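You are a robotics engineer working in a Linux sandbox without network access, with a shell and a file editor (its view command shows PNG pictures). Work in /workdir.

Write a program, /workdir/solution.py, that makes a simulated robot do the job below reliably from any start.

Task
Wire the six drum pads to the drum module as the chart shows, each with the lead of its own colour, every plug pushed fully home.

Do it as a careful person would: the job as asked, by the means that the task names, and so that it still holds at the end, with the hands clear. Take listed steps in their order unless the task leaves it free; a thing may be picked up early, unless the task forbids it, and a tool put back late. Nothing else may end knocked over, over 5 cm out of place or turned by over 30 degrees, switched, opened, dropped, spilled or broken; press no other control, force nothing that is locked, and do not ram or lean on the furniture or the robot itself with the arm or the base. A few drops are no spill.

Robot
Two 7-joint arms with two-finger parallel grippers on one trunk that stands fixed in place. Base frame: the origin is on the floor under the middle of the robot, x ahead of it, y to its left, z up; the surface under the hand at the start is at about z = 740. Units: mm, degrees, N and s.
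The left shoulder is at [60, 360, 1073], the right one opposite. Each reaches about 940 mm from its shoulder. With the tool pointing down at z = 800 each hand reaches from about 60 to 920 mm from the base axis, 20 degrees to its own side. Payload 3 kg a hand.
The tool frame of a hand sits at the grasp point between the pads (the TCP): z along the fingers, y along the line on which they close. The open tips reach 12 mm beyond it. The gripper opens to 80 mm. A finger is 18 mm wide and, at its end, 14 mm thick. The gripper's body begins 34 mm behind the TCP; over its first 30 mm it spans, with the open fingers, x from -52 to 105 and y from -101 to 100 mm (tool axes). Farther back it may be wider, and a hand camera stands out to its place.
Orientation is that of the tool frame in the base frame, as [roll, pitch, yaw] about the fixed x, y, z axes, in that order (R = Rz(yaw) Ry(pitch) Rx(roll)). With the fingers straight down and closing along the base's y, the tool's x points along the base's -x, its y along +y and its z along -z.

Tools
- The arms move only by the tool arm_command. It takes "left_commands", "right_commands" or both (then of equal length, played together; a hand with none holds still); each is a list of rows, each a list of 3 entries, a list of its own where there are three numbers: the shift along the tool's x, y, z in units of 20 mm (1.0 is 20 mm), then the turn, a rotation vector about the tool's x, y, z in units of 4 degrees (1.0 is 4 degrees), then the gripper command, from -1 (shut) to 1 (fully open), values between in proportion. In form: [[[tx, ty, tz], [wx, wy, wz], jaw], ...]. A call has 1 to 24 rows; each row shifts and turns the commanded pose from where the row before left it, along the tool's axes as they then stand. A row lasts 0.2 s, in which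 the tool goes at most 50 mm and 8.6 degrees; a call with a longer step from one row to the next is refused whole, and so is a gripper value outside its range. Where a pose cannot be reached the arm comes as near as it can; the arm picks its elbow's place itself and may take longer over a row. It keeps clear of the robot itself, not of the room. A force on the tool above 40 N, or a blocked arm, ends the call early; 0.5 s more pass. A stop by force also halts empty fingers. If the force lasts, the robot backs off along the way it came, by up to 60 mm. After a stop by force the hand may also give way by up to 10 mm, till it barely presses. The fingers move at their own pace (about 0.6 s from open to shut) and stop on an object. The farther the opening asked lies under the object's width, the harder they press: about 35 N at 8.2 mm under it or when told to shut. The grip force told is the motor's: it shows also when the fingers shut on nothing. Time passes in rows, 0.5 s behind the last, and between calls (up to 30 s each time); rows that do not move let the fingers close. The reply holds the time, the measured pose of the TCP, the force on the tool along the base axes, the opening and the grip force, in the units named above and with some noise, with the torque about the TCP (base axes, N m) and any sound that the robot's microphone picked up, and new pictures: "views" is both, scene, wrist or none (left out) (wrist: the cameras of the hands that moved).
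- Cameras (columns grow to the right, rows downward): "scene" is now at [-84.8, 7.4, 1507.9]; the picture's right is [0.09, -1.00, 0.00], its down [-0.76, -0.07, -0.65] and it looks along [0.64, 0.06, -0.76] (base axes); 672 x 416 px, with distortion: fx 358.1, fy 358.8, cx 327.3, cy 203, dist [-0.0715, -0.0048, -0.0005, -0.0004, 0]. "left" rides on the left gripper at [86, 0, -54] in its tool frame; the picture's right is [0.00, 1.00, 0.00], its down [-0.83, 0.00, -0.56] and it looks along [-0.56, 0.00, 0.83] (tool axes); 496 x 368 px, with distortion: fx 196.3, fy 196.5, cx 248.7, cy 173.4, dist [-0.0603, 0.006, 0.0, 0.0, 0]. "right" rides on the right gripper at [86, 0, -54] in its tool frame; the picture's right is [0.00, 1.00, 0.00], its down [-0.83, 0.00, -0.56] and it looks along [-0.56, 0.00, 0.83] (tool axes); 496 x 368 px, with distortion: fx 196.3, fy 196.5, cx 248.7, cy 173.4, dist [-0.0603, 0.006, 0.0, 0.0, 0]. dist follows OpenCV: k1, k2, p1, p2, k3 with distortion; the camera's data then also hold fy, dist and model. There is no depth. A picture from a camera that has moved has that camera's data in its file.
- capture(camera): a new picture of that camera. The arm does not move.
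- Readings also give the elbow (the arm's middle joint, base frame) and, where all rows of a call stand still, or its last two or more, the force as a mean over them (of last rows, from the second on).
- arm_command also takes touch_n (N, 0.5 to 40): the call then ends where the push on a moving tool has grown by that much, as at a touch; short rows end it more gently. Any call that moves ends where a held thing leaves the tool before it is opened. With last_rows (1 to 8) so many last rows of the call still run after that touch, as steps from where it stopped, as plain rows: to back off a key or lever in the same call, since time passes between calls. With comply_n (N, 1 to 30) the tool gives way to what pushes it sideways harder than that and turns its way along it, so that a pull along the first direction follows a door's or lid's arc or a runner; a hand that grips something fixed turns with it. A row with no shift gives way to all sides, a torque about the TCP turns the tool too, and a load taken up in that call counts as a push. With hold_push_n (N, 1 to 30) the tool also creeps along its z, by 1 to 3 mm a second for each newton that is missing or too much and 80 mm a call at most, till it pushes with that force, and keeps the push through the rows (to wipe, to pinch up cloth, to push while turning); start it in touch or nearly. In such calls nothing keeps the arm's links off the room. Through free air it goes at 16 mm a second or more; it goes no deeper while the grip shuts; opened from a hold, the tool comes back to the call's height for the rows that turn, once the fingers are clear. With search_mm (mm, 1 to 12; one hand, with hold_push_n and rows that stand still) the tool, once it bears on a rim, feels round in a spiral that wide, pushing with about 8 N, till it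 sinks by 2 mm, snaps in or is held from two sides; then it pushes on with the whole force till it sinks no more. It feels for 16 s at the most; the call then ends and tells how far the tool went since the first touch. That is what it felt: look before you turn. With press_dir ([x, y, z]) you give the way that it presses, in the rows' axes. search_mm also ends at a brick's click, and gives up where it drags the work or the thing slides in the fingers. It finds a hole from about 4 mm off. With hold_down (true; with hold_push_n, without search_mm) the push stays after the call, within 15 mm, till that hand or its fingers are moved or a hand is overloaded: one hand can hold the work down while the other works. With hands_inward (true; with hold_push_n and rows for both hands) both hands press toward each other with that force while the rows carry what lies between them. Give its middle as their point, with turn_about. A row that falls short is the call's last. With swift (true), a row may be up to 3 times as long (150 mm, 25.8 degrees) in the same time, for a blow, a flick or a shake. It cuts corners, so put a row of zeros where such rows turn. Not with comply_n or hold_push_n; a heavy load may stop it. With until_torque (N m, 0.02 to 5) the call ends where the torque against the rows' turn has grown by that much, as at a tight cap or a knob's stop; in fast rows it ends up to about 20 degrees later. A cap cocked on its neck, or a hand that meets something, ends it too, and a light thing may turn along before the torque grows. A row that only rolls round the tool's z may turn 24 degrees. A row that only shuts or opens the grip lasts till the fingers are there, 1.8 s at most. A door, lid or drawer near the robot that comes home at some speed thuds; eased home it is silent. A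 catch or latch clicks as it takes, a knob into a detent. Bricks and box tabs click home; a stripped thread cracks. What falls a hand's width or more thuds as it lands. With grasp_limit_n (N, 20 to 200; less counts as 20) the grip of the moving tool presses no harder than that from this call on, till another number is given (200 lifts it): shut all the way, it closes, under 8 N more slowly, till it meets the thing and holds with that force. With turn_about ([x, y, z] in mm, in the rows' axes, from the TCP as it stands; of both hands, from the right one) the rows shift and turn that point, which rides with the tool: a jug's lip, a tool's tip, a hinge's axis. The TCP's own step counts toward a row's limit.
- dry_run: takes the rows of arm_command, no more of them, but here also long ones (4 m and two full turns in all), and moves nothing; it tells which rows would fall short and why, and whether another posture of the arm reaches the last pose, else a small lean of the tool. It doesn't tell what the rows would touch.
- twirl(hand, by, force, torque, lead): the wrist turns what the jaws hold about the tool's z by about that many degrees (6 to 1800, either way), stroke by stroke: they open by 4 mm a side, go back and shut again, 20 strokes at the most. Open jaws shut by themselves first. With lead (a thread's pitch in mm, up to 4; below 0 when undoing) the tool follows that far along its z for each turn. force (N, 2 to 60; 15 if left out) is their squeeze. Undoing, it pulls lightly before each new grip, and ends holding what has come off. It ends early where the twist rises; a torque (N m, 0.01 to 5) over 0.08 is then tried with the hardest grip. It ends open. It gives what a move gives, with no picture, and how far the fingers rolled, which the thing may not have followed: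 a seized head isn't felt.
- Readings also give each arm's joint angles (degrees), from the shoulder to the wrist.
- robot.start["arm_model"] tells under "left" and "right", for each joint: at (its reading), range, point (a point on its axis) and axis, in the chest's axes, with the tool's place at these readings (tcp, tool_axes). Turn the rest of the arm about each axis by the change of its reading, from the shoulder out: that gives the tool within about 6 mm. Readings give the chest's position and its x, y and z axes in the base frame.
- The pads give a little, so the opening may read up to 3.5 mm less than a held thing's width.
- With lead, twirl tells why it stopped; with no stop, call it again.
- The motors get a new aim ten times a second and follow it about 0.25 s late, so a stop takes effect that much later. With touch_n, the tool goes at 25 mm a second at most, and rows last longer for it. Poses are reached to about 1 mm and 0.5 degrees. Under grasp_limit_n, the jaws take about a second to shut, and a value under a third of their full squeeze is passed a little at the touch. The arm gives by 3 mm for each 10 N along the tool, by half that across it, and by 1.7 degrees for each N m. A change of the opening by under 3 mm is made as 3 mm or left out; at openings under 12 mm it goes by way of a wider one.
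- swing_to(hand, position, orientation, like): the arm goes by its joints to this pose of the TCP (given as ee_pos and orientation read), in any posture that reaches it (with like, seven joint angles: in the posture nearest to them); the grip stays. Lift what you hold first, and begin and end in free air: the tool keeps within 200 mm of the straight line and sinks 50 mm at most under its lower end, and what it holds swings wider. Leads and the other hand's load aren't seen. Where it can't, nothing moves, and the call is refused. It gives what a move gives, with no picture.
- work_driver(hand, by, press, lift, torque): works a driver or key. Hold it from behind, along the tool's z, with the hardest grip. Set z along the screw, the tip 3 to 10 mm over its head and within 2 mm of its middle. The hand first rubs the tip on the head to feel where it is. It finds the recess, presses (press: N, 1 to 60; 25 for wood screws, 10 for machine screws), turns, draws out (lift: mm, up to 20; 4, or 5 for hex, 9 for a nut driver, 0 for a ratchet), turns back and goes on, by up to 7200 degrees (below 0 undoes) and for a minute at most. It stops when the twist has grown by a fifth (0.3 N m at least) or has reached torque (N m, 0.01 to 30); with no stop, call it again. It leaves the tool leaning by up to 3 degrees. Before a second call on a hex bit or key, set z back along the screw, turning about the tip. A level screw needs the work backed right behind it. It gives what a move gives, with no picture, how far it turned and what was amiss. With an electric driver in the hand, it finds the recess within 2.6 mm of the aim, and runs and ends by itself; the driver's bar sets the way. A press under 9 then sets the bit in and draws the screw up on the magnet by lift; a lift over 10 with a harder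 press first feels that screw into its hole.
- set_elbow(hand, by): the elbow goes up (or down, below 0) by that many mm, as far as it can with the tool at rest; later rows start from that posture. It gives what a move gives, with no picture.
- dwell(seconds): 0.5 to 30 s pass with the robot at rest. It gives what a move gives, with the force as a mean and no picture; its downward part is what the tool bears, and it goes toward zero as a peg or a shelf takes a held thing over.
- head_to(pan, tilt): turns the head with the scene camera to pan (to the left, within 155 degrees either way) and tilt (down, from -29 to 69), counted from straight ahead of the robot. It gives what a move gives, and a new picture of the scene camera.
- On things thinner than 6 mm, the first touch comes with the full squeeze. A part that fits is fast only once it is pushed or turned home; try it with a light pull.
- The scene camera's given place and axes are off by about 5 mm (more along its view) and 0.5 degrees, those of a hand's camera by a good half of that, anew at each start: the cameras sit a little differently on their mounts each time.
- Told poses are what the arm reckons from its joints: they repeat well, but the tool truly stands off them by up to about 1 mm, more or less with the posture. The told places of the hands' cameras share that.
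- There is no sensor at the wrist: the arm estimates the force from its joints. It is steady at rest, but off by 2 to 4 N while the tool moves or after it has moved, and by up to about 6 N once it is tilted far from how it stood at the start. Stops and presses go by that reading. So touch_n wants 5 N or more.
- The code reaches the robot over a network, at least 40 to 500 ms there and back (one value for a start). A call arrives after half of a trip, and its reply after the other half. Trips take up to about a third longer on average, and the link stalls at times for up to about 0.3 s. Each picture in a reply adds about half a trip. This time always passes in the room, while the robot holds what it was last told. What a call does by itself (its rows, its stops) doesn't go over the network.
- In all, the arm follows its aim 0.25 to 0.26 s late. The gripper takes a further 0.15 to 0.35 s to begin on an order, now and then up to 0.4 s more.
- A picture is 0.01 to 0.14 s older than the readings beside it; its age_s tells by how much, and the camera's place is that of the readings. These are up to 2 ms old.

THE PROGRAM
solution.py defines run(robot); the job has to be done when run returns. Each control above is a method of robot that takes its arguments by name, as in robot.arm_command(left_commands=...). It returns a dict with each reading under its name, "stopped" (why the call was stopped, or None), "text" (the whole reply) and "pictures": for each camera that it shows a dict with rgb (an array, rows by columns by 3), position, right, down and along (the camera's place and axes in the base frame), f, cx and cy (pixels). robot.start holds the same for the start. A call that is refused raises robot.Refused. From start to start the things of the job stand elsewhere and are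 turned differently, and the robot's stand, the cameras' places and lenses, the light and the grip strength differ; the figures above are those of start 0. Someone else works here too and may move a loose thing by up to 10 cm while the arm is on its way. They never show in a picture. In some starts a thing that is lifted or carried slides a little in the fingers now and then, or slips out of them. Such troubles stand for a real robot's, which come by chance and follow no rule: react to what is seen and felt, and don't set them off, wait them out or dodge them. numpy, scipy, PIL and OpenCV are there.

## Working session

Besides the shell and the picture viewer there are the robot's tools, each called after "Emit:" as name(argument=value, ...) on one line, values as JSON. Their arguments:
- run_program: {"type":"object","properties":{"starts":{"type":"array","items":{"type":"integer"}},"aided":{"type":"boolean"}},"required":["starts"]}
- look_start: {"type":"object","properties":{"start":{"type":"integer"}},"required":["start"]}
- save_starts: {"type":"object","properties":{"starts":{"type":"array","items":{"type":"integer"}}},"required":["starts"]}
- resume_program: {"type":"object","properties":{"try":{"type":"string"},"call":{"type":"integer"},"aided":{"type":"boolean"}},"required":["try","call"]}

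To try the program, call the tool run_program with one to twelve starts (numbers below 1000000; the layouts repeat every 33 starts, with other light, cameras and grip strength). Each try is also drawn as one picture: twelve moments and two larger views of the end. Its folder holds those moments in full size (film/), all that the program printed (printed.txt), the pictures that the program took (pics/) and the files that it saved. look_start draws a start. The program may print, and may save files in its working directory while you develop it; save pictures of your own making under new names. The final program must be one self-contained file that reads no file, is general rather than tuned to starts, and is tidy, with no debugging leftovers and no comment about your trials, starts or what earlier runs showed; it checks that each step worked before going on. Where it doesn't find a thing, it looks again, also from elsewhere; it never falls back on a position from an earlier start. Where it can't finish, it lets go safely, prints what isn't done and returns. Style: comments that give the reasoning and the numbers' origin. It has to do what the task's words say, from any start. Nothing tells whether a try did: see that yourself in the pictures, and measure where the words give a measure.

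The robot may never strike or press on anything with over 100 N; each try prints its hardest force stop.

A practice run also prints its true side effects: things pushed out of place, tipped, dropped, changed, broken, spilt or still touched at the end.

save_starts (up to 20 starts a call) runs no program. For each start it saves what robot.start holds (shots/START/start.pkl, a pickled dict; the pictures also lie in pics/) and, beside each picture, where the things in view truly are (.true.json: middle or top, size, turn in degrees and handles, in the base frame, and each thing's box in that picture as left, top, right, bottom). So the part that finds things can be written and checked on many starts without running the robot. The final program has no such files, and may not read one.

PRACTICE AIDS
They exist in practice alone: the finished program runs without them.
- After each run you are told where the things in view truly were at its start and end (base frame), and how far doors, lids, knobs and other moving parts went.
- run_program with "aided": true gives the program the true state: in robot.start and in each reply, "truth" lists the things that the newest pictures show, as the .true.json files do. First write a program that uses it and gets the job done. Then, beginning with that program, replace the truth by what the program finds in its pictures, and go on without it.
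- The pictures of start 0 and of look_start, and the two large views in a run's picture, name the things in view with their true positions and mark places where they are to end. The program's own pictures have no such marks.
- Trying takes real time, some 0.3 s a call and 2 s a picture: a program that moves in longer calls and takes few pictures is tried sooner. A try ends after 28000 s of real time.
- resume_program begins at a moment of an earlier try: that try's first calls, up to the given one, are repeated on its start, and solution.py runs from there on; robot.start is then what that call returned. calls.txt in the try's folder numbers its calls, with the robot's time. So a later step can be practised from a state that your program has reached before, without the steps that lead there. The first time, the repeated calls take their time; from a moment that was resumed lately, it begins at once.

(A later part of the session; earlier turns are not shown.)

View /workdir/v/a.png

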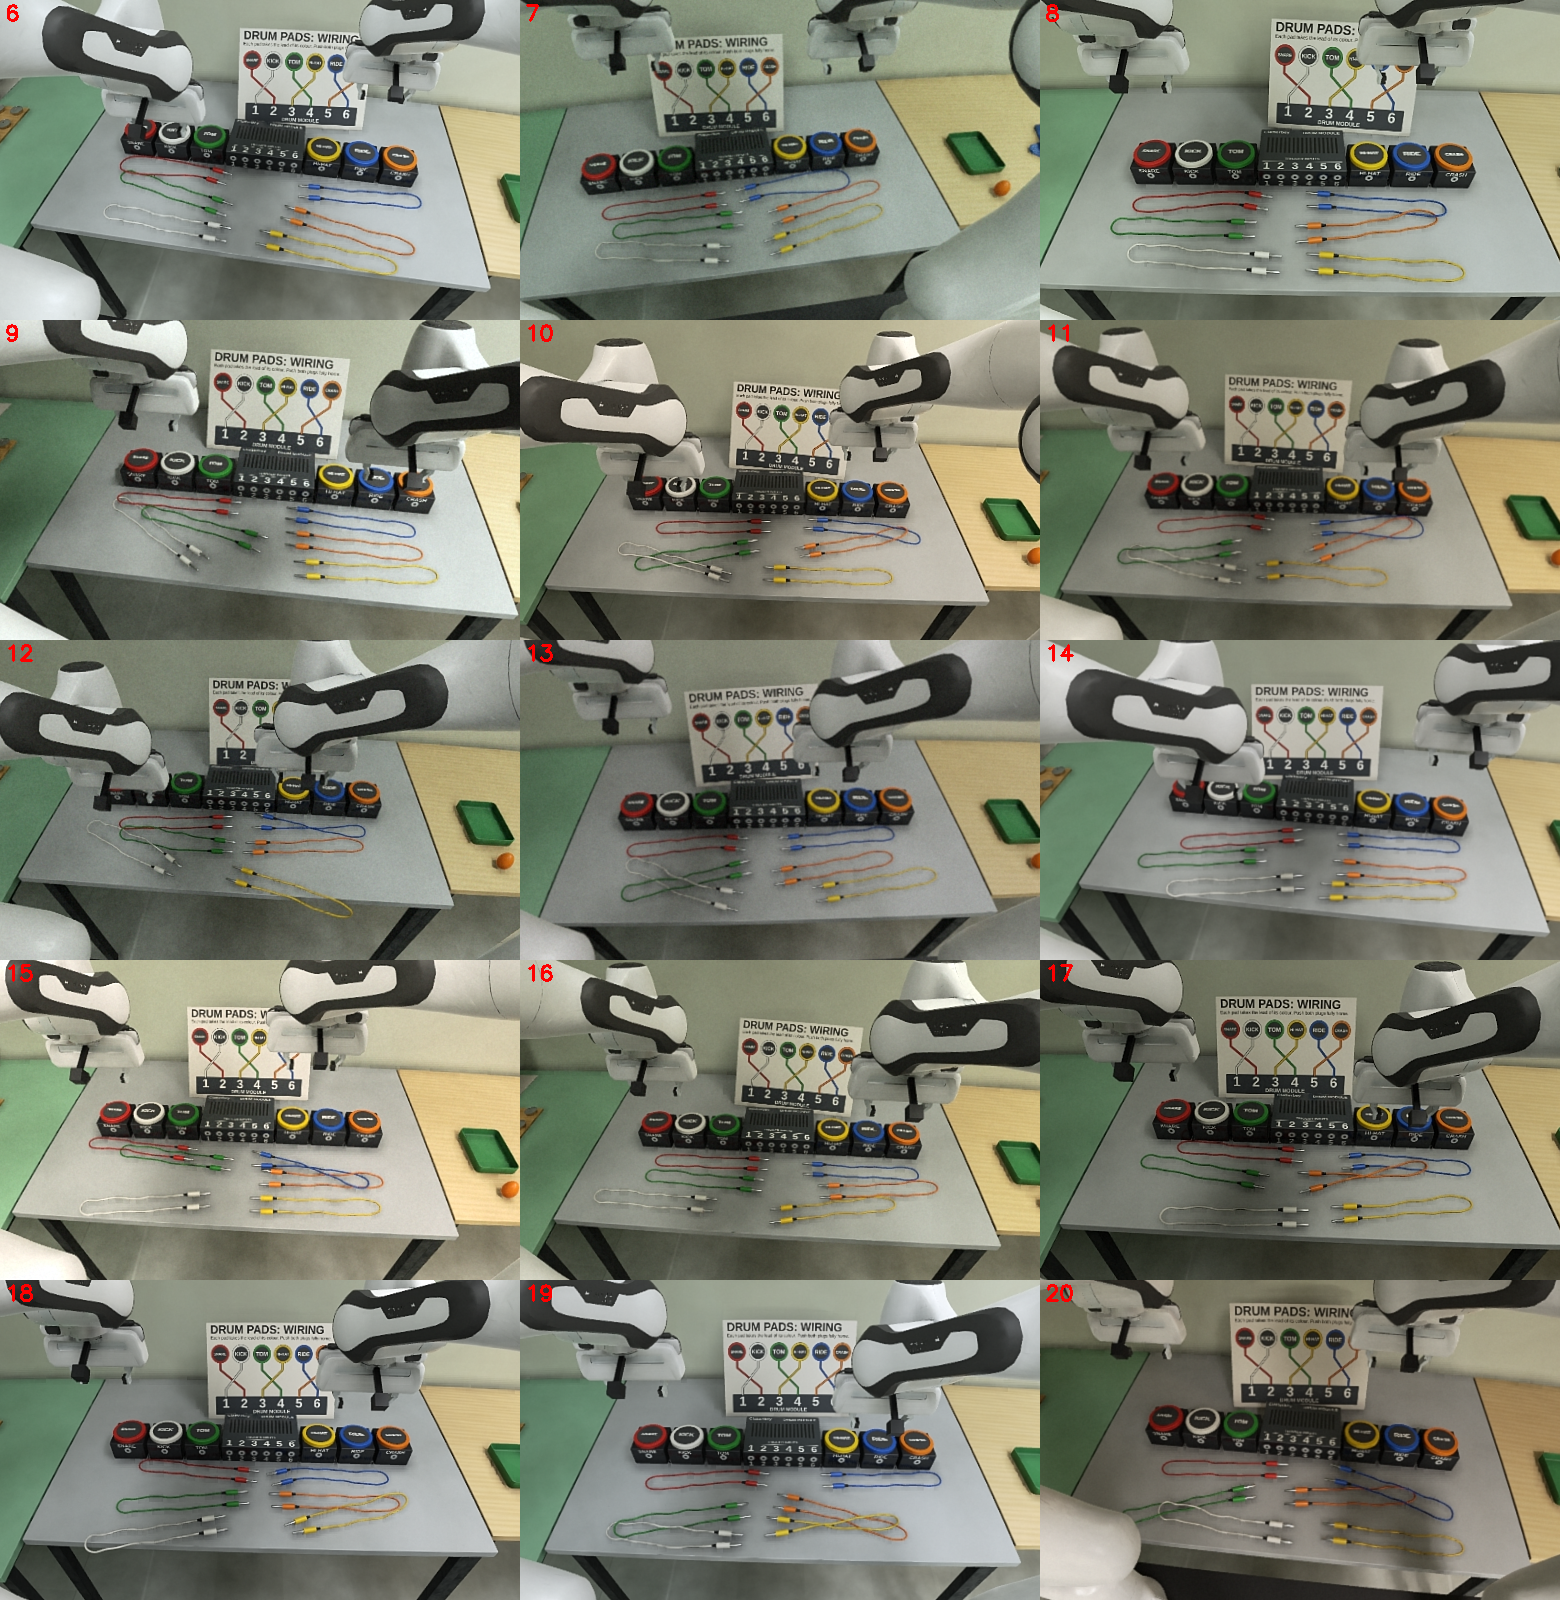

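View /workdir/v/b.png

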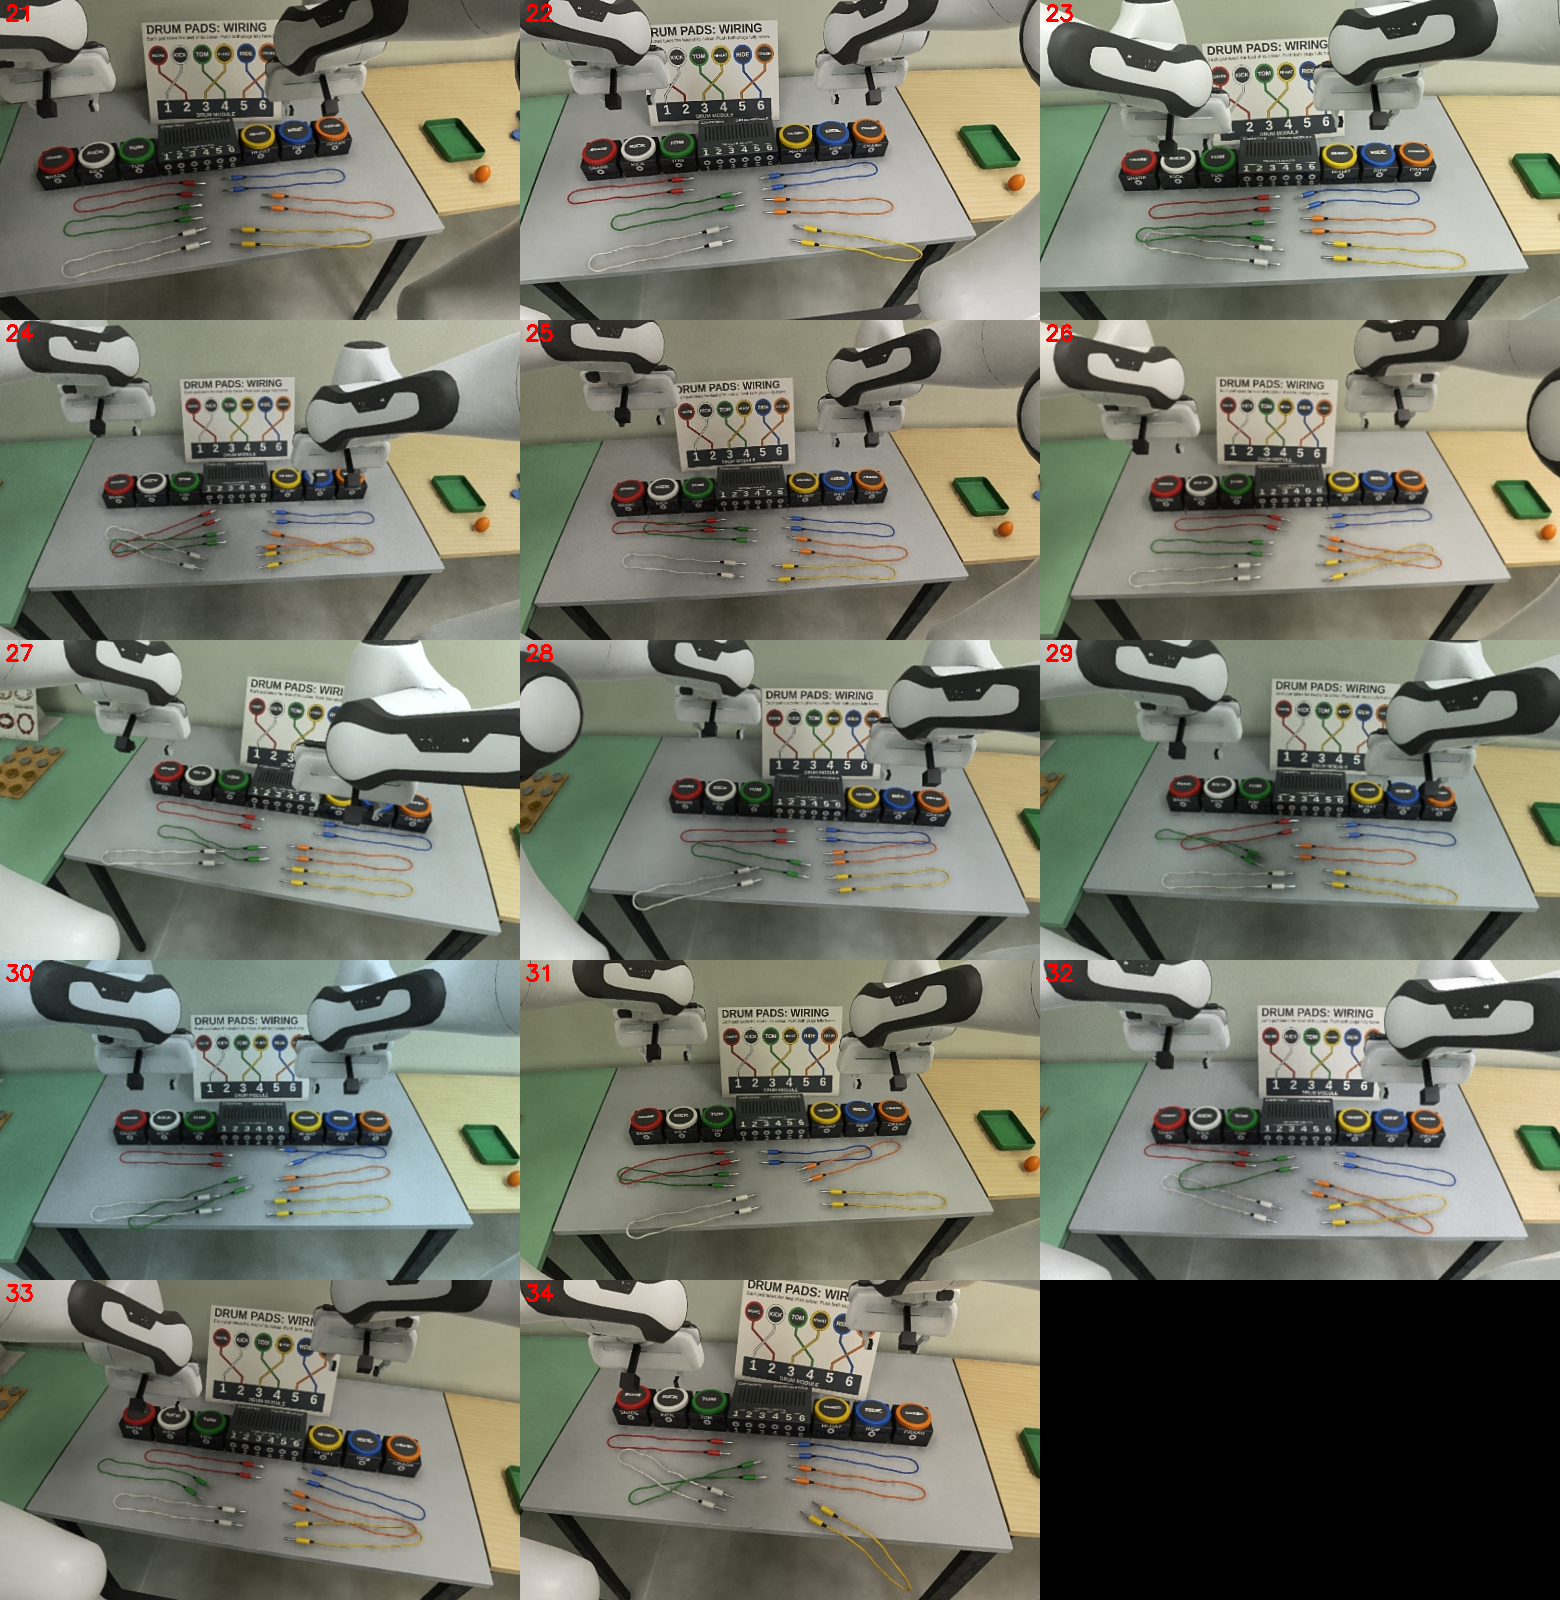

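```bash
cd /workdir; cat > lib0.py <<'EOF'
import numpy as np, cv2, pickle, time
from scipy.spatial.transform import Rotation as Rot

def rot(axis, deg): return Rot.from_euler(axis, deg, degrees=True).as_matrix()
DOWN = np.diag([-1.0, 1.0, -1.0])
def down(yaw=0, lean=0):
    # lean>0: fingers point forward (hand leans back)
    return rot('z', yaw) @ rot('y', -lean) @ DOWN

class Bot:
    def __init__(s, robot):
        s.r = robot; s.last = robot.start; s.jaw = {'left': 1.0, 'right': 1.0}; s.log = []
    def pose(s, h):
        return np.array(s.last[h+'_ee_pos'], float), Rot.from_euler('xyz', s.last[h+'_orientation'], degrees=True).as_matrix()
    def rows(s, h, p1, R1, step=40, turn=7.5, n=None, start=None):
        p0, R0 = start or s.pose(h)
        rv = Rot.from_matrix(R0.T @ R1).as_rotvec(degrees=True)
        if n is None: n = max(1, int(np.ceil(max(np.linalg.norm(p1-p0)/step, np.linalg.norm(rv)/turn))))
        out = []; R = R0
        for i in range(n):
            out.append([(R.T @ (p1-p0)/n/20).tolist(), (rv/n/4).tolist(), s.jaw[h]])
            R = R @ Rot.from_rotvec(rv/n, degrees=True).as_matrix()
        return out
    def send(s, h, rows, **kw):
        views = kw.pop('views', None)
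        for i in range(0, len(rows), 24):
            k = dict(kw)
            if views and i+24 >= len(rows): k['views'] = views
            t = time.time()
            s.last = s.r.arm_command(**{h+'_commands': rows[i:i+24]}, **k)
            s.keep(s.last)
            if s.last['stopped']: print('STOP', s.last['stopped']); break
        return s.last
    def keep(s, rep):
        if rep.get('pictures'):
            s.log.append(rep); pickle.dump(s.log, open('log.pkl', 'wb'))
    def move(s, h, p, R, step=40, turn=7.5, **kw):
        r = s.send(h, s.rows(h, np.array(p, float), R, step, turn), **kw)
        q, Q = s.pose(h)
        print('%.1f'%r['time'], h, np.round(p,1), 'err', np.round(q-p,1), np.round(Rot.from_matrix(Q@R.T).as_rotvec(degrees=True),1), 'F', r[h+'_wrist_force'], 'gap', r[h+'_finger_gap'], r[h+'_finger_force'], 'J', r[h+'_joint angles'], flush=True)
        return r
    def grip(s, h, mm, **kw):
        s.jaw[h] = mm/40-1
        r = s.send(h, [[[0,0,0],[0,0,0],s.jaw[h]]], **kw)
        print('%.1f'%r['time'], h, 'grip', mm, r[h+'_finger_gap'], r[h+'_finger_force'], r[h+'_wrist_force'])
        return r
    def cap(s, cam):
        r = s.r.capture(camera=cam); s.keep(r); return r
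EOF
cat > ex1.py <<'EOF'
def run(robot):
    b = Bot(robot)
    t=time.time()
    b.move('left', [450, 480, 1050], down())
    b.move('right', [450, -450, 1050], down())
    r = b.cap('scene'); print(r['text']); print(r.keys())
    b.move('right', [560, 0, 950], down(), views='wrist'); print(b.last['text'])
    b.move('right', [560, 40, 850], down(0,10), views='wrist')
    b.move('right', [590, 40, 800], down(0,10), views='wrist')
    b.move('right', [590, -20, 790], down(), views='both')
    b.move('right', [590, -140, 790], down(), views='wrist')
    b.move('right', [580, -240, 790], down(), views='wrist')
    b.move('right', [580, -240, 900], down(), views='wrist')
    b.move('right', [600, -240, 900], down(70), views='wrist')
    b.move('right', [404, -36, 830], down(90), views='wrist')
    b.move('right', [404, -36, 775], down(90), views='both')
    b.move('right', [400, -36, 775], down(0), views='both')
    print('real', time.time()-t)
EOF
cat lib0.py ex1.py > solution.py
```

```text
(no output)
```

Emit:
run_program(starts=[0], aided=true)

```text
start 0: the program ran to its end; ended at 24 s after 14 calls; force stops 0; side effects: none; picture: runs/005_start0/film.png
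truly, at the start (base frame, mm): red lead middle [564.0, 294.0, 743.0]; red plug middle [537.0, 114.0, 747.0], turned 158.0 degrees; red plug middle [579.0, 113.0, 747.0], turned 171.0 degrees; white lead middle [395.0, 317.0, 743.0]; white plug middle [374.0, 136.0, 747.0], turned 7.0 degrees; white plug middle [416.0, 136.0, 747.0], turned 175.0 degrees; green lead middle [500.0, 415.0, 743.0]; green plug middle [451.0, 250.0, 747.0], turned -24.0 degrees; green plug middle [489.0, 232.0, 747.0], turned 151.0 degrees; yellow lead middle [406.0, -218.0, 744.0]; yellow plug middle [358.0, -43.0, 747.0], turned 174.0 degrees; yellow plug middle [404.0, -36.0, 747.0], turned 14.0 degrees; blue lead middle [525.0, -238.0, 743.0]; blue plug middle [545.0, -58.0, 747.0], turned -6.0 degrees; blue plug middle [586.0, -67.0, 747.0], turned 164.0 degrees; orange lead middle [450.0, -203.0, 743.0]
truly, at the end (base frame, mm): red lead middle [564.0, 294.0, 743.0]; red plug middle [537.0, 114.0, 747.0], turned 158.0 degrees; red plug middle [579.0, 113.0, 747.0], turned 171.0 degrees; white lead middle [395.0, 317.0, 743.0]; white plug middle [374.0, 136.0, 747.0], turned 7.0 degrees; white plug middle [416.0, 136.0, 747.0], turned 175.0 degrees; green lead middle [500.0, 415.0, 743.0]; green plug middle [451.0, 250.0, 747.0], turned -24.0 degrees; green plug middle [489.0, 232.0, 747.0], turned 151.0 degrees; yellow lead middle [406.0, -218.0, 744.0]; yellow plug middle [358.0, -43.0, 747.0], turned 174.0 degrees; yellow plug middle [404.0, -36.0, 747.0], turned 14.0 degrees; blue lead middle [525.0, -238.0, 743.0]; blue plug middle [545.0, -58.0, 747.0], turned -6.0 degrees; blue plug middle [586.0, -67.0, 747.0], turned 164.0 degrees; orange lead middle [450.0, -203.0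, 743.0]
0.0 J [6.5, -25.7, -18.7, 146.7, -9.4, 58.1, -5.5]
taken
dict_keys(['stopped', 'text', 'taken', 'truth', 'pictures'])
7.5 right [560   0 950] err [-1.4  1.  -0.6] [-0.1 -0.   0.1] F [0.0, 1.1, -1.2] gap 80.0 0.1 J [30.6, 19.4, 5.7, 111.2, -2.6, 49.5, 37.6]
time: 7.5
left_ee_pos: [449.8, 480.5, 1049.8]
left_orientation: [-180.0, 0.0, 180.0]
left_wrist_force: [-0.4, -1.6, 0.0]
left_torque: [0.1, 0.07, -0.04]
left_finger_gap: 80.0
left_finger_force: 0.0
left_joint angles: [-7.4, -23.2, -9.4, 145.8, -4.4, 57.3, -13.6]
left_elbow: [9.1, 366.9, 1394.9]
right_ee_pos: [558.6, 1.0, 949.4]
right_orientation: [-179.9, 0.0, -179.9]
right_wrist_force: [0.0, 1.1, -1.2]
right_torque: [0.02, -0.21, -0.24]
right_finger_gap: 80.0
right_finger_force: 0.1
right_joint angles: [30.6, 19.4, 5.7, 111.2, -2.6, 49.5, 37.6]
right_elbow: [213.2, -260.0, 1344.1]
right joints allow a turn about the tool's z of: [90.0, -280.0]
chest position: [0.1, 0.2, 1073.0]
chest axes: [[1.0, 0.0002, -0.0001], [-0.0002, 1.0, -0.0001], [0.0001, 0.0001, 1.0]]
head pan, tilt: [5.3, 49.7]
8.7 right [560  40 850] err [ 0.5 -0.4  0.7] [ 0.3 -0.  -0.2] F [0.9, -0.5, -0.2] gap 80.0 0.0 J [38.2, 30.5, 0.9, 112.9, -13.5, 29.3, 50.6]
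9.8 right [590  40 800] err [ 0.4 -0.1  0. ] [-0.3  0.1  0.3] F [-0.9, 0.4, 0.8] gap 80.0 0.2 J [37.0, 39.7, 0.4, 105.7, -13.9, 27.6, 48.9]
10.9 right [590 -20 790] err [-0.3 -0.6  0.1] [ 0.1  0.1 -0.3] F [0.7, -0.6, -1.1] gap 80.0 0.0 J [26.4, 38.3, 6.4, 108.2, -6.9, 33.9, 37.4]
12.4 right [ 590 -140  790] err [-0.4  0.5 -0.7] [-0.1 -0.2 -0.1] F [-0.2, -0.8, -0.9] gap 80.0 0.1 J [16.9, 31.7, 5.3, 121.1, -6.5, 27.4, 27.3]
13.9 right [ 580 -240  790] err [ 0.7 -0.1 -0.1] [0.1 0.  0.2] F [0.1, -0.2, 0.2] gap 80.0 0.0 J [7.4, 27.3, 4.9, 129.3, -5.5, 23.6, 16.5]
15.1 right [ 580 -240  900] err [-0.3  0.7  0.2] [-0.  -0.   0.2] F [1.3, 0.3, -0.4] gap 80.0 0.0 J [6.2, 12.5, 6.9, 130.6, -2.4, 37.1, 14.6]
17.7 right [ 600 -240  900] err [ 0.9 -0.7  0.5] [-0.2  0.2 -0. ] F [-1.1, -0.5, -0.4] gap 80.0 0.1 J [-2.4, 15.8, 14.9, 126.1, -6.7, 39.1, -52.8]
19.9 right [404 -36 830] err [0.1 1.8 0.2] [-0.1 -0.4 -0.4] F [0.0, 1.2, 0.0] gap 80.0 0.1 J [17.6, 16.1, 23.5, 142.0, -16.8, 23.8, -33.9]
20.9 right [404 -36 775] err [ 0.   0.3 -0.5] [-0.   0.2  0.1] F [0.0, 0.2, -0.2] gap 80.0 0.1 J [21.8, 25.3, 17.3, 139.7, -24.2, 17.7, -29.3]
24.2 right [400 -36 775] err [ 0.9 -0.5 -0.7] [ 0.1  0.2 -0.2] F [0.5, -0.3, -2.0] gap 80.0 0.1 J [42.5, 23.4, 0.8, 141.3, -0.6, 15.4, 44.0]
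real 16.362149477005005
```

```bash
cd /workdir; ls runs/005_start0 runs/005_start0/pics; cat runs/005_start0/calls.txt; ls; python3 -c "
import pickle, cv2, numpy as np
L=pickle.load(open('runs/005_start0/log.pkl','rb')) if __import__('os').path.exists('runs/005_start0/log.pkl') else pickle.load(open('log.pkl','rb'))
ims=[r['pictures']['right']['rgb'][::-1,::-1,::-1] for r in L if 'right' in r['pictures']]
print(len(ims))
ims.append(ims[0]*0)
cv2.imwrite('v/a.png', np.vstack([np.hstack(ims[i:i+3]) for i in range(0,12,3)]))
"
```

```text
runs/005_start0:
calls.txt
film
film.png
log.pkl
pics
printed.txt
solution.py

runs/005_start0/pics:
000_left.json
000_left.png
000_right.json
000_right.png
000_scene.json
000_scene.png
003_scene.json
003_scene.png
004_right.json
004_right.png
005_right.json
005_right.png
006_right.json
006_right.png
008_right.json
008_right.png
008_scene.json
008_scene.png
009_right.json
009_right.png
010_right.json
010_right.png
011_right.json
011_right.png
012_right.json
012_right.png
014_right.json
014_right.png
015_right.json
015_right.png
015_scene.json
015_scene.png
016_right.json
016_right.png
016_scene.json
016_scene.png
1 1.6 s arm_command
2 4.3 s arm_command
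3 4.3 s capture
4 7.5 s arm_command
5 8.7 s arm_command
6 9.8 s arm_command
7 10.9 s arm_command
8 12.4 s arm_command
9 13.9 s arm_command
10 15.1 s arm_command
11 17.7 s arm_command
12 19.9 s arm_command
13 20.9 s arm_command
14 24.2 s arm_command
ex1.py
lib0.py
pics
runs
shots
solution.py
start0
v
11
```

View /workdir/v/a.png

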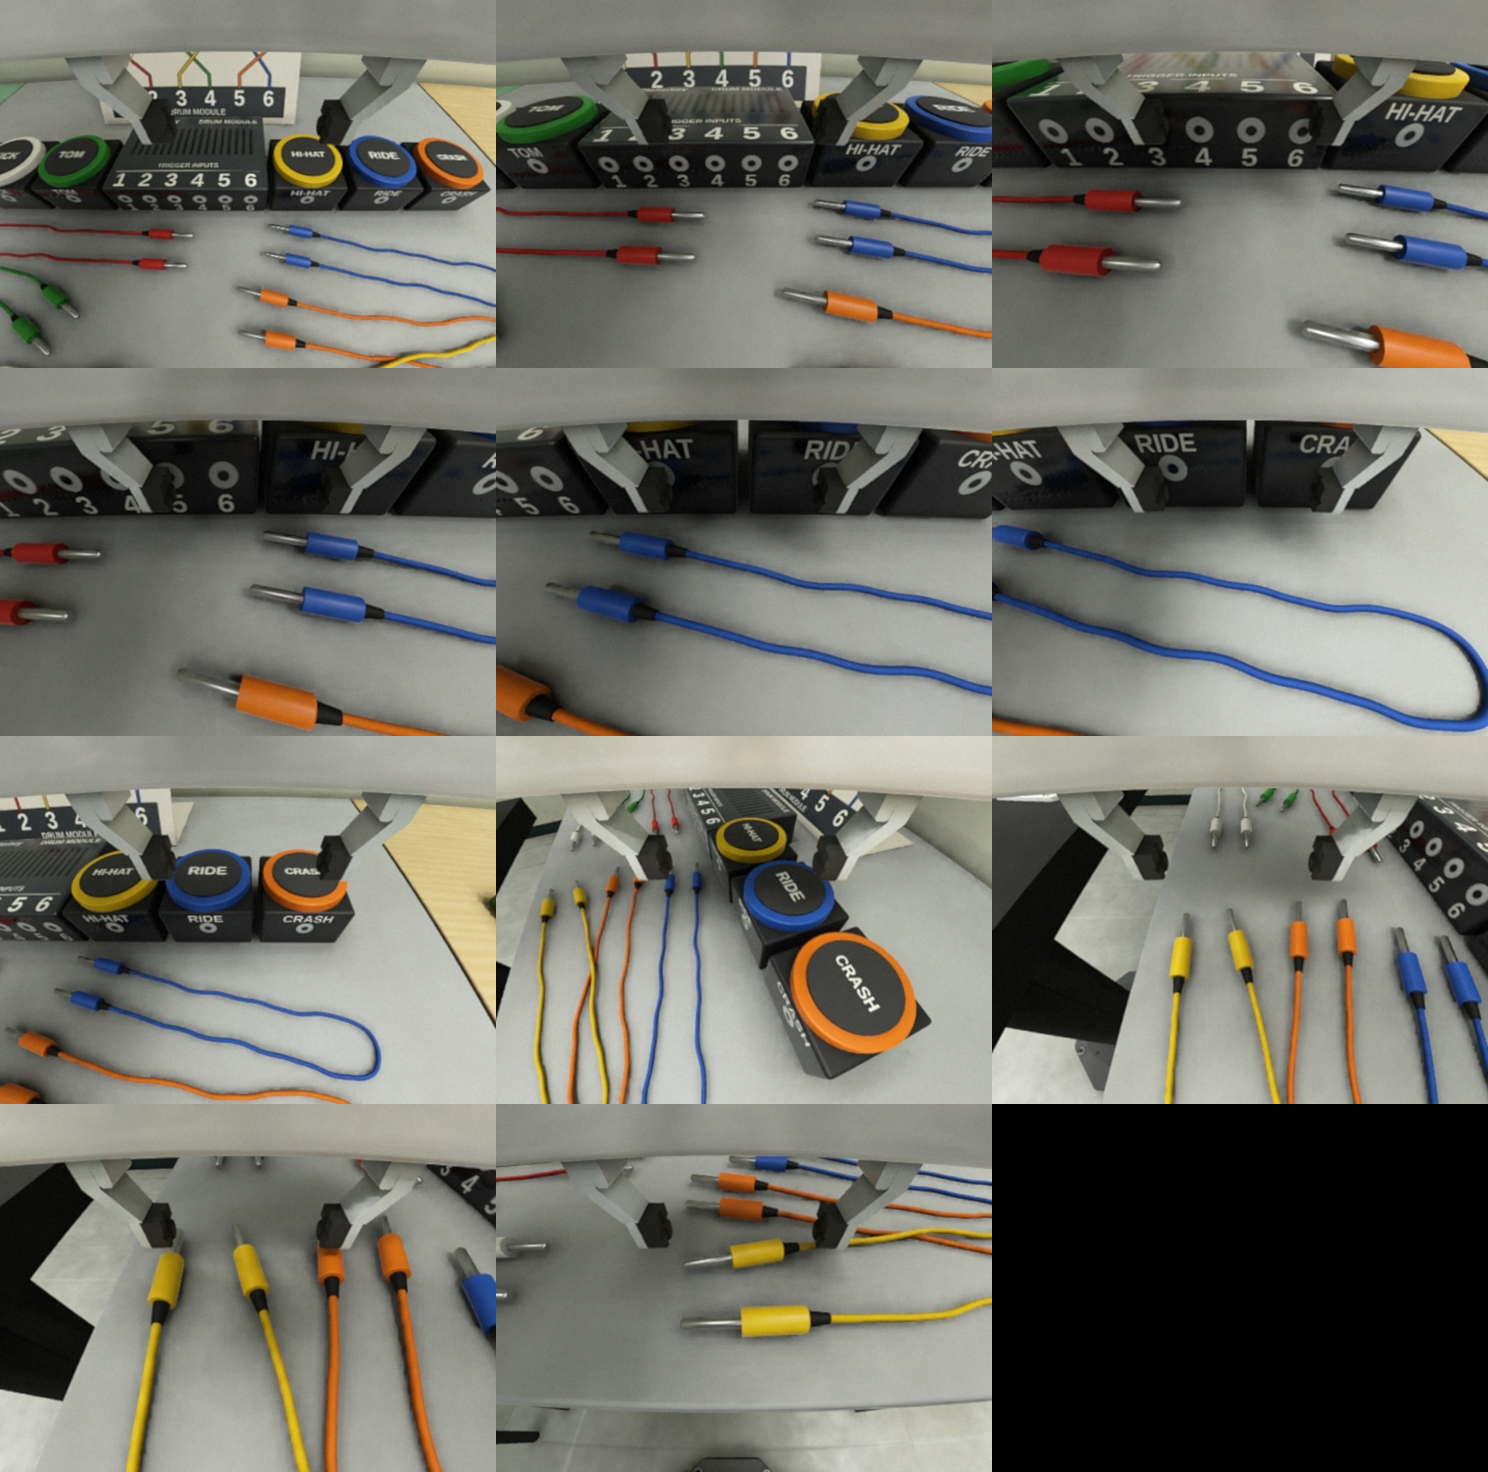

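```bash
cd /workdir; cat > cam.py <<'EOF'
import numpy as np, cv2, pickle
class Cam:
    def __init__(s, pic):
        s.rgb = pic['rgb']; s.p = np.array(pic['position'], float)
        R = np.array([pic['right'], pic['down'], pic['along']], float).T
        u, _, vt = np.linalg.svd(R); s.R = u @ vt
        s.K = np.array([[pic['f'], 0, pic['cx']], [0, pic['fy'], pic['cy']], [0, 0, 1.0]]); s.d = np.array(pic['dist'], float)
    def project(s, P):
        P = np.asarray(P, float); q = (P - s.p) @ s.R
        z = np.maximum(q[..., 2], 1e-6); x = q[..., 0]/z; y = q[..., 1]/z
        r2 = np.minimum(x*x+y*y, 3.5); k1,k2,p1,p2,k3 = s.d
        g = 1 + k1*r2 + k2*r2*r2 + k3*r2**3
        return np.stack([s.K[0,0]*(x*g+2*p1*x*y+p2*(r2+2*x*x))+s.K[0,2], s.K[1,1]*(y*g+p1*(r2+2*y*y)+2*p2*x*y)+s.K[1,2]], -1)
    def ray(s, uv):
        uv = np.asarray(uv, float); n = cv2.undistortPointsIter(uv.reshape(-1,1,2), s.K, s.d, None, None, (3, 30, 1e-8)).reshape(-1,2)
        d = np.c_[n, np.ones(len(n))] @ s.R.T
        return (d/np.linalg.norm(d,axis=1,keepdims=True)).reshape(uv.shape[:-1]+(3,))
    def on_z(s, uv, z):
        d = s.ray(uv); return s.p + d*((z-s.p[2])/d[...,2])[...,None]
    def warp(s, o, eu, ev, nu, nv):
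        g = np.array(o,float) + np.arange(nu)[None,:,None]*np.array(eu,float) + np.arange(nv)[:,None,None]*np.array(ev,float)
        m = s.project(g).astype(np.float32)
        return cv2.remap(s.rgb, m[...,0], m[...,1], cv2.INTER_CUBIC)
def tri(obs):
    A = np.zeros((3,3)); b = np.zeros(3)
    for c, uv in obs:
        d = c.ray(uv); M = np.eye(3)-np.outer(d,d); A += M; b += M@c.p
    P = np.linalg.solve(A,b)
    return P, [np.round(c.project(P)-uv,1) for c,uv in obs]
EOF
python3 -c "
from cam import *
L=pickle.load(open('runs/005_start0/log.pkl','rb'))
C=[Cam(r['pictures']['right']) for r in L if 'right' in r['pictures']]
def f(i,x,y): return (C[i], np.array([495-(x%496), 367-(y%368)],float))
print('m6',tri([f(0,251,200),f(1,787,163),f(2,1301,131),f(3,222,474),f(4,567,476)]))
print('m1',tri([f(0,126,200),f(1,612,163),f(2,1053,130),f(3,19,480)]))
print('m2',tri([f(0,150,200),f(1,646,163),f(2,1101,130),f(3,62,478)]))
print('hihat',tri([f(0,308,199),f(1,873,165),f(2,1410,134),f(5,997,472),f(6,119,928)]))
print('ride',tri([f(0,384,199),f(1,967,168),f(5,1172,468),f(6,208,928)]))
print('crash',tri([f(0,453,198),f(6,304,928),f(7,789,1020)]))
print('tom',tri([f(0,72,199),f(1,537,166)]))
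print('ride top',tri([f(0,384,156),f(6,207,871),f(7,789,888)]))
print('crash top',tri([f(0,452,158),f(7,856,984)]))
print('mod top front right corner',tri([f(0,267,190),f(1,807,143),f(2,1328,97)]))
print('mod bottom front right corner',tri([f(0,264,211),f(1,805,188),f(2,1319,168)]))
o=[]
for i in [10,9,8]:
    o.append(C[i].warp([440,20,747],[0,-.2,0],[-.2,0,0],600,520)[:,:,::-1])
o.append(C[3].warp([620,20,747],[0,-.2,0],[-.2,0,0],600,520)[:,:,::-1])
cv2.imwrite('v/a.png',np.vstack([np.hstack(o[:2]),np.hstack(o[2:])]))
"; cat runs/005_start0/printed.txt | head -5
```

```text
m6 (array([628.56388863,  -6.60957055, 765.79087985]), [array([-0.4,  3.7]), array([-0.1, -0.2]), array([ 0.5, -2.4]), array([-4.2, -1.3]), array([ 6.3, -3.3])])
m1 (array([631.3583321 , 177.18203   , 764.55864728]), [array([-2.5,  5.1]), array([-2.4, -1.4]), array([-12.9,  -3.8]), array([24.6, -3.8])])
m2 (array([633.78553097, 140.95177287, 762.13322122]), [array([-3. ,  5.5]), array([-2.5, -1.3]), array([-10.4,  -4.1]), array([22.9, -4.2])])
hihat (array([614.75492479, -84.40577592, 775.90554377]), [array([-0.2, -1.7]), array([2.8, 1.5]), array([-7.8,  0.4]), array([-18.6,  -0.7]), array([ 8.8, -0.5])])
ride (array([ 617.59813321, -196.18785742,  772.49632456]), [array([ 0.4, -1.3]), array([0.1, 2.6]), array([-0.7, -0.8]), array([-0.2, -0.4])])
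crash (array([ 618.91790977, -306.72433396,  773.33471005]), [array([ 0.6, -1.1]), array([-2.2,  0.7]), array([0. , 2.5])])
tom (array([617.52285911, 252.33679945, 774.92962219]), [array([-0.8,  0.3]), array([ 1.3, -0.2])])
ride top (array([ 668.9246221 , -195.6570403 ,  809.59920745]), [array([0.1, 0.1]), array([-0.8, -1. ]), array([-0.2,  1.2])])
crash top (array([ 669.81111689, -306.61161448,  807.83897055]), [array([0. , 0.1]), array([ 0.1, -0.1])])
mod top front right corner (array([624.13736693, -21.70802347, 792.28696149]), [array([3.7, 1.9]), array([-1.4, -0. ]), array([-6. , -3.3])])
mod bottom front right corner (array([617.9967299 , -26.56339851, 740.96675039]), [array([-0.2, -0. ]), array([1.7, 0.6]), array([-1.9, -0.7])])
1.6 left [ 450  480 1050] err [-0.6  0.3 -0.6] [-0.2  0.  -0. ] F [0.0, -3.4, 0.6] gap 80.0 0.1 J [-7.3, -23.3, -9.5, 145.9, -4.2, 57.2, -13.9]
4.3 right [ 450 -450 1050] err [ 0.5 -0.9  0.8] [ 0. -0. -0.] F [0.9, 2.2, -1.0] gap 80.0 0.0 J [6.5, -25.7, -18.7, 146.7, -9.4, 58.1, -5.5]
taken
dict_keys(['stopped', 'text', 'taken', 'truth', 'pictures'])
7.5 right [560   0 950] err [-1.4  1.  -0.6] [-0.1 -0.   0.1] F [0.0, 1.1, -1.2] gap 80.0 0.1 J [30.6, 19.4, 5.7, 111.2, -2.6, 49.5, 37.6]
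```

View /workdir/v/a.png

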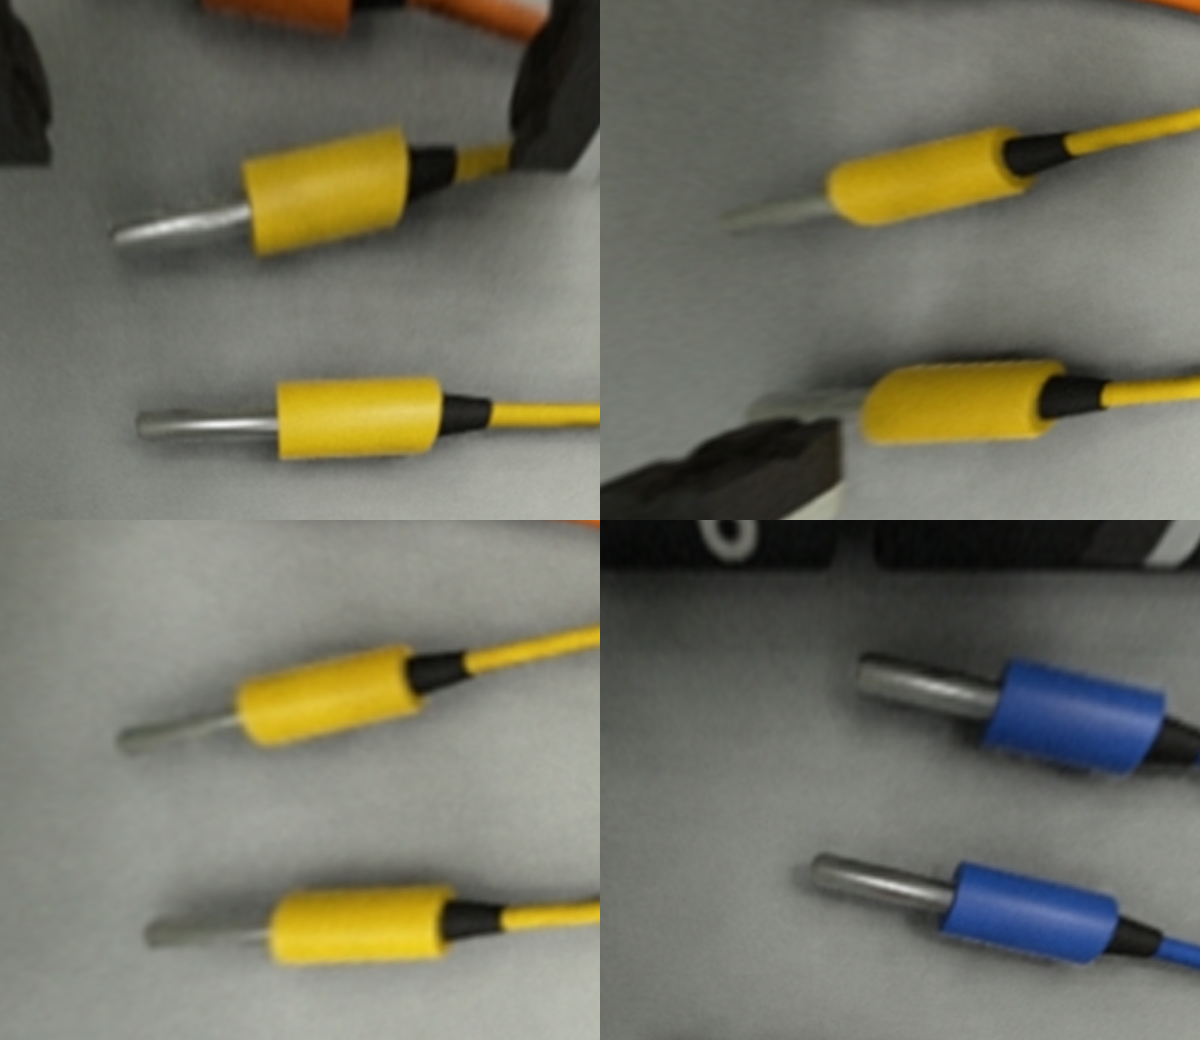

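```bash
cd /workdir; python3 -c "
from cam import *
L=pickle.load(open('runs/005_start0/log.pkl','rb'))
C=[Cam(r['pictures']['right']) for r in L if 'right' in r['pictures']]
o=[]
for i in [0,1,2,3,4,5,6]:
    im=C[i].warp([618,380,820],[0,-.5,0],[0,0,-.5],1520,190)[:,:,::-1].copy()
    for y in range(-350,381,50): cv2.putText(im,str(y),(int((380-y)*2),185),0,0.4,(0,0,255)); cv2.line(im,(int((380-y)*2),160),(int((380-y)*2),175),(0,0,255))
    o.append(im)
cv2.imwrite('v/a.png',np.vstack(o))
"
```

```text
(no output)
```

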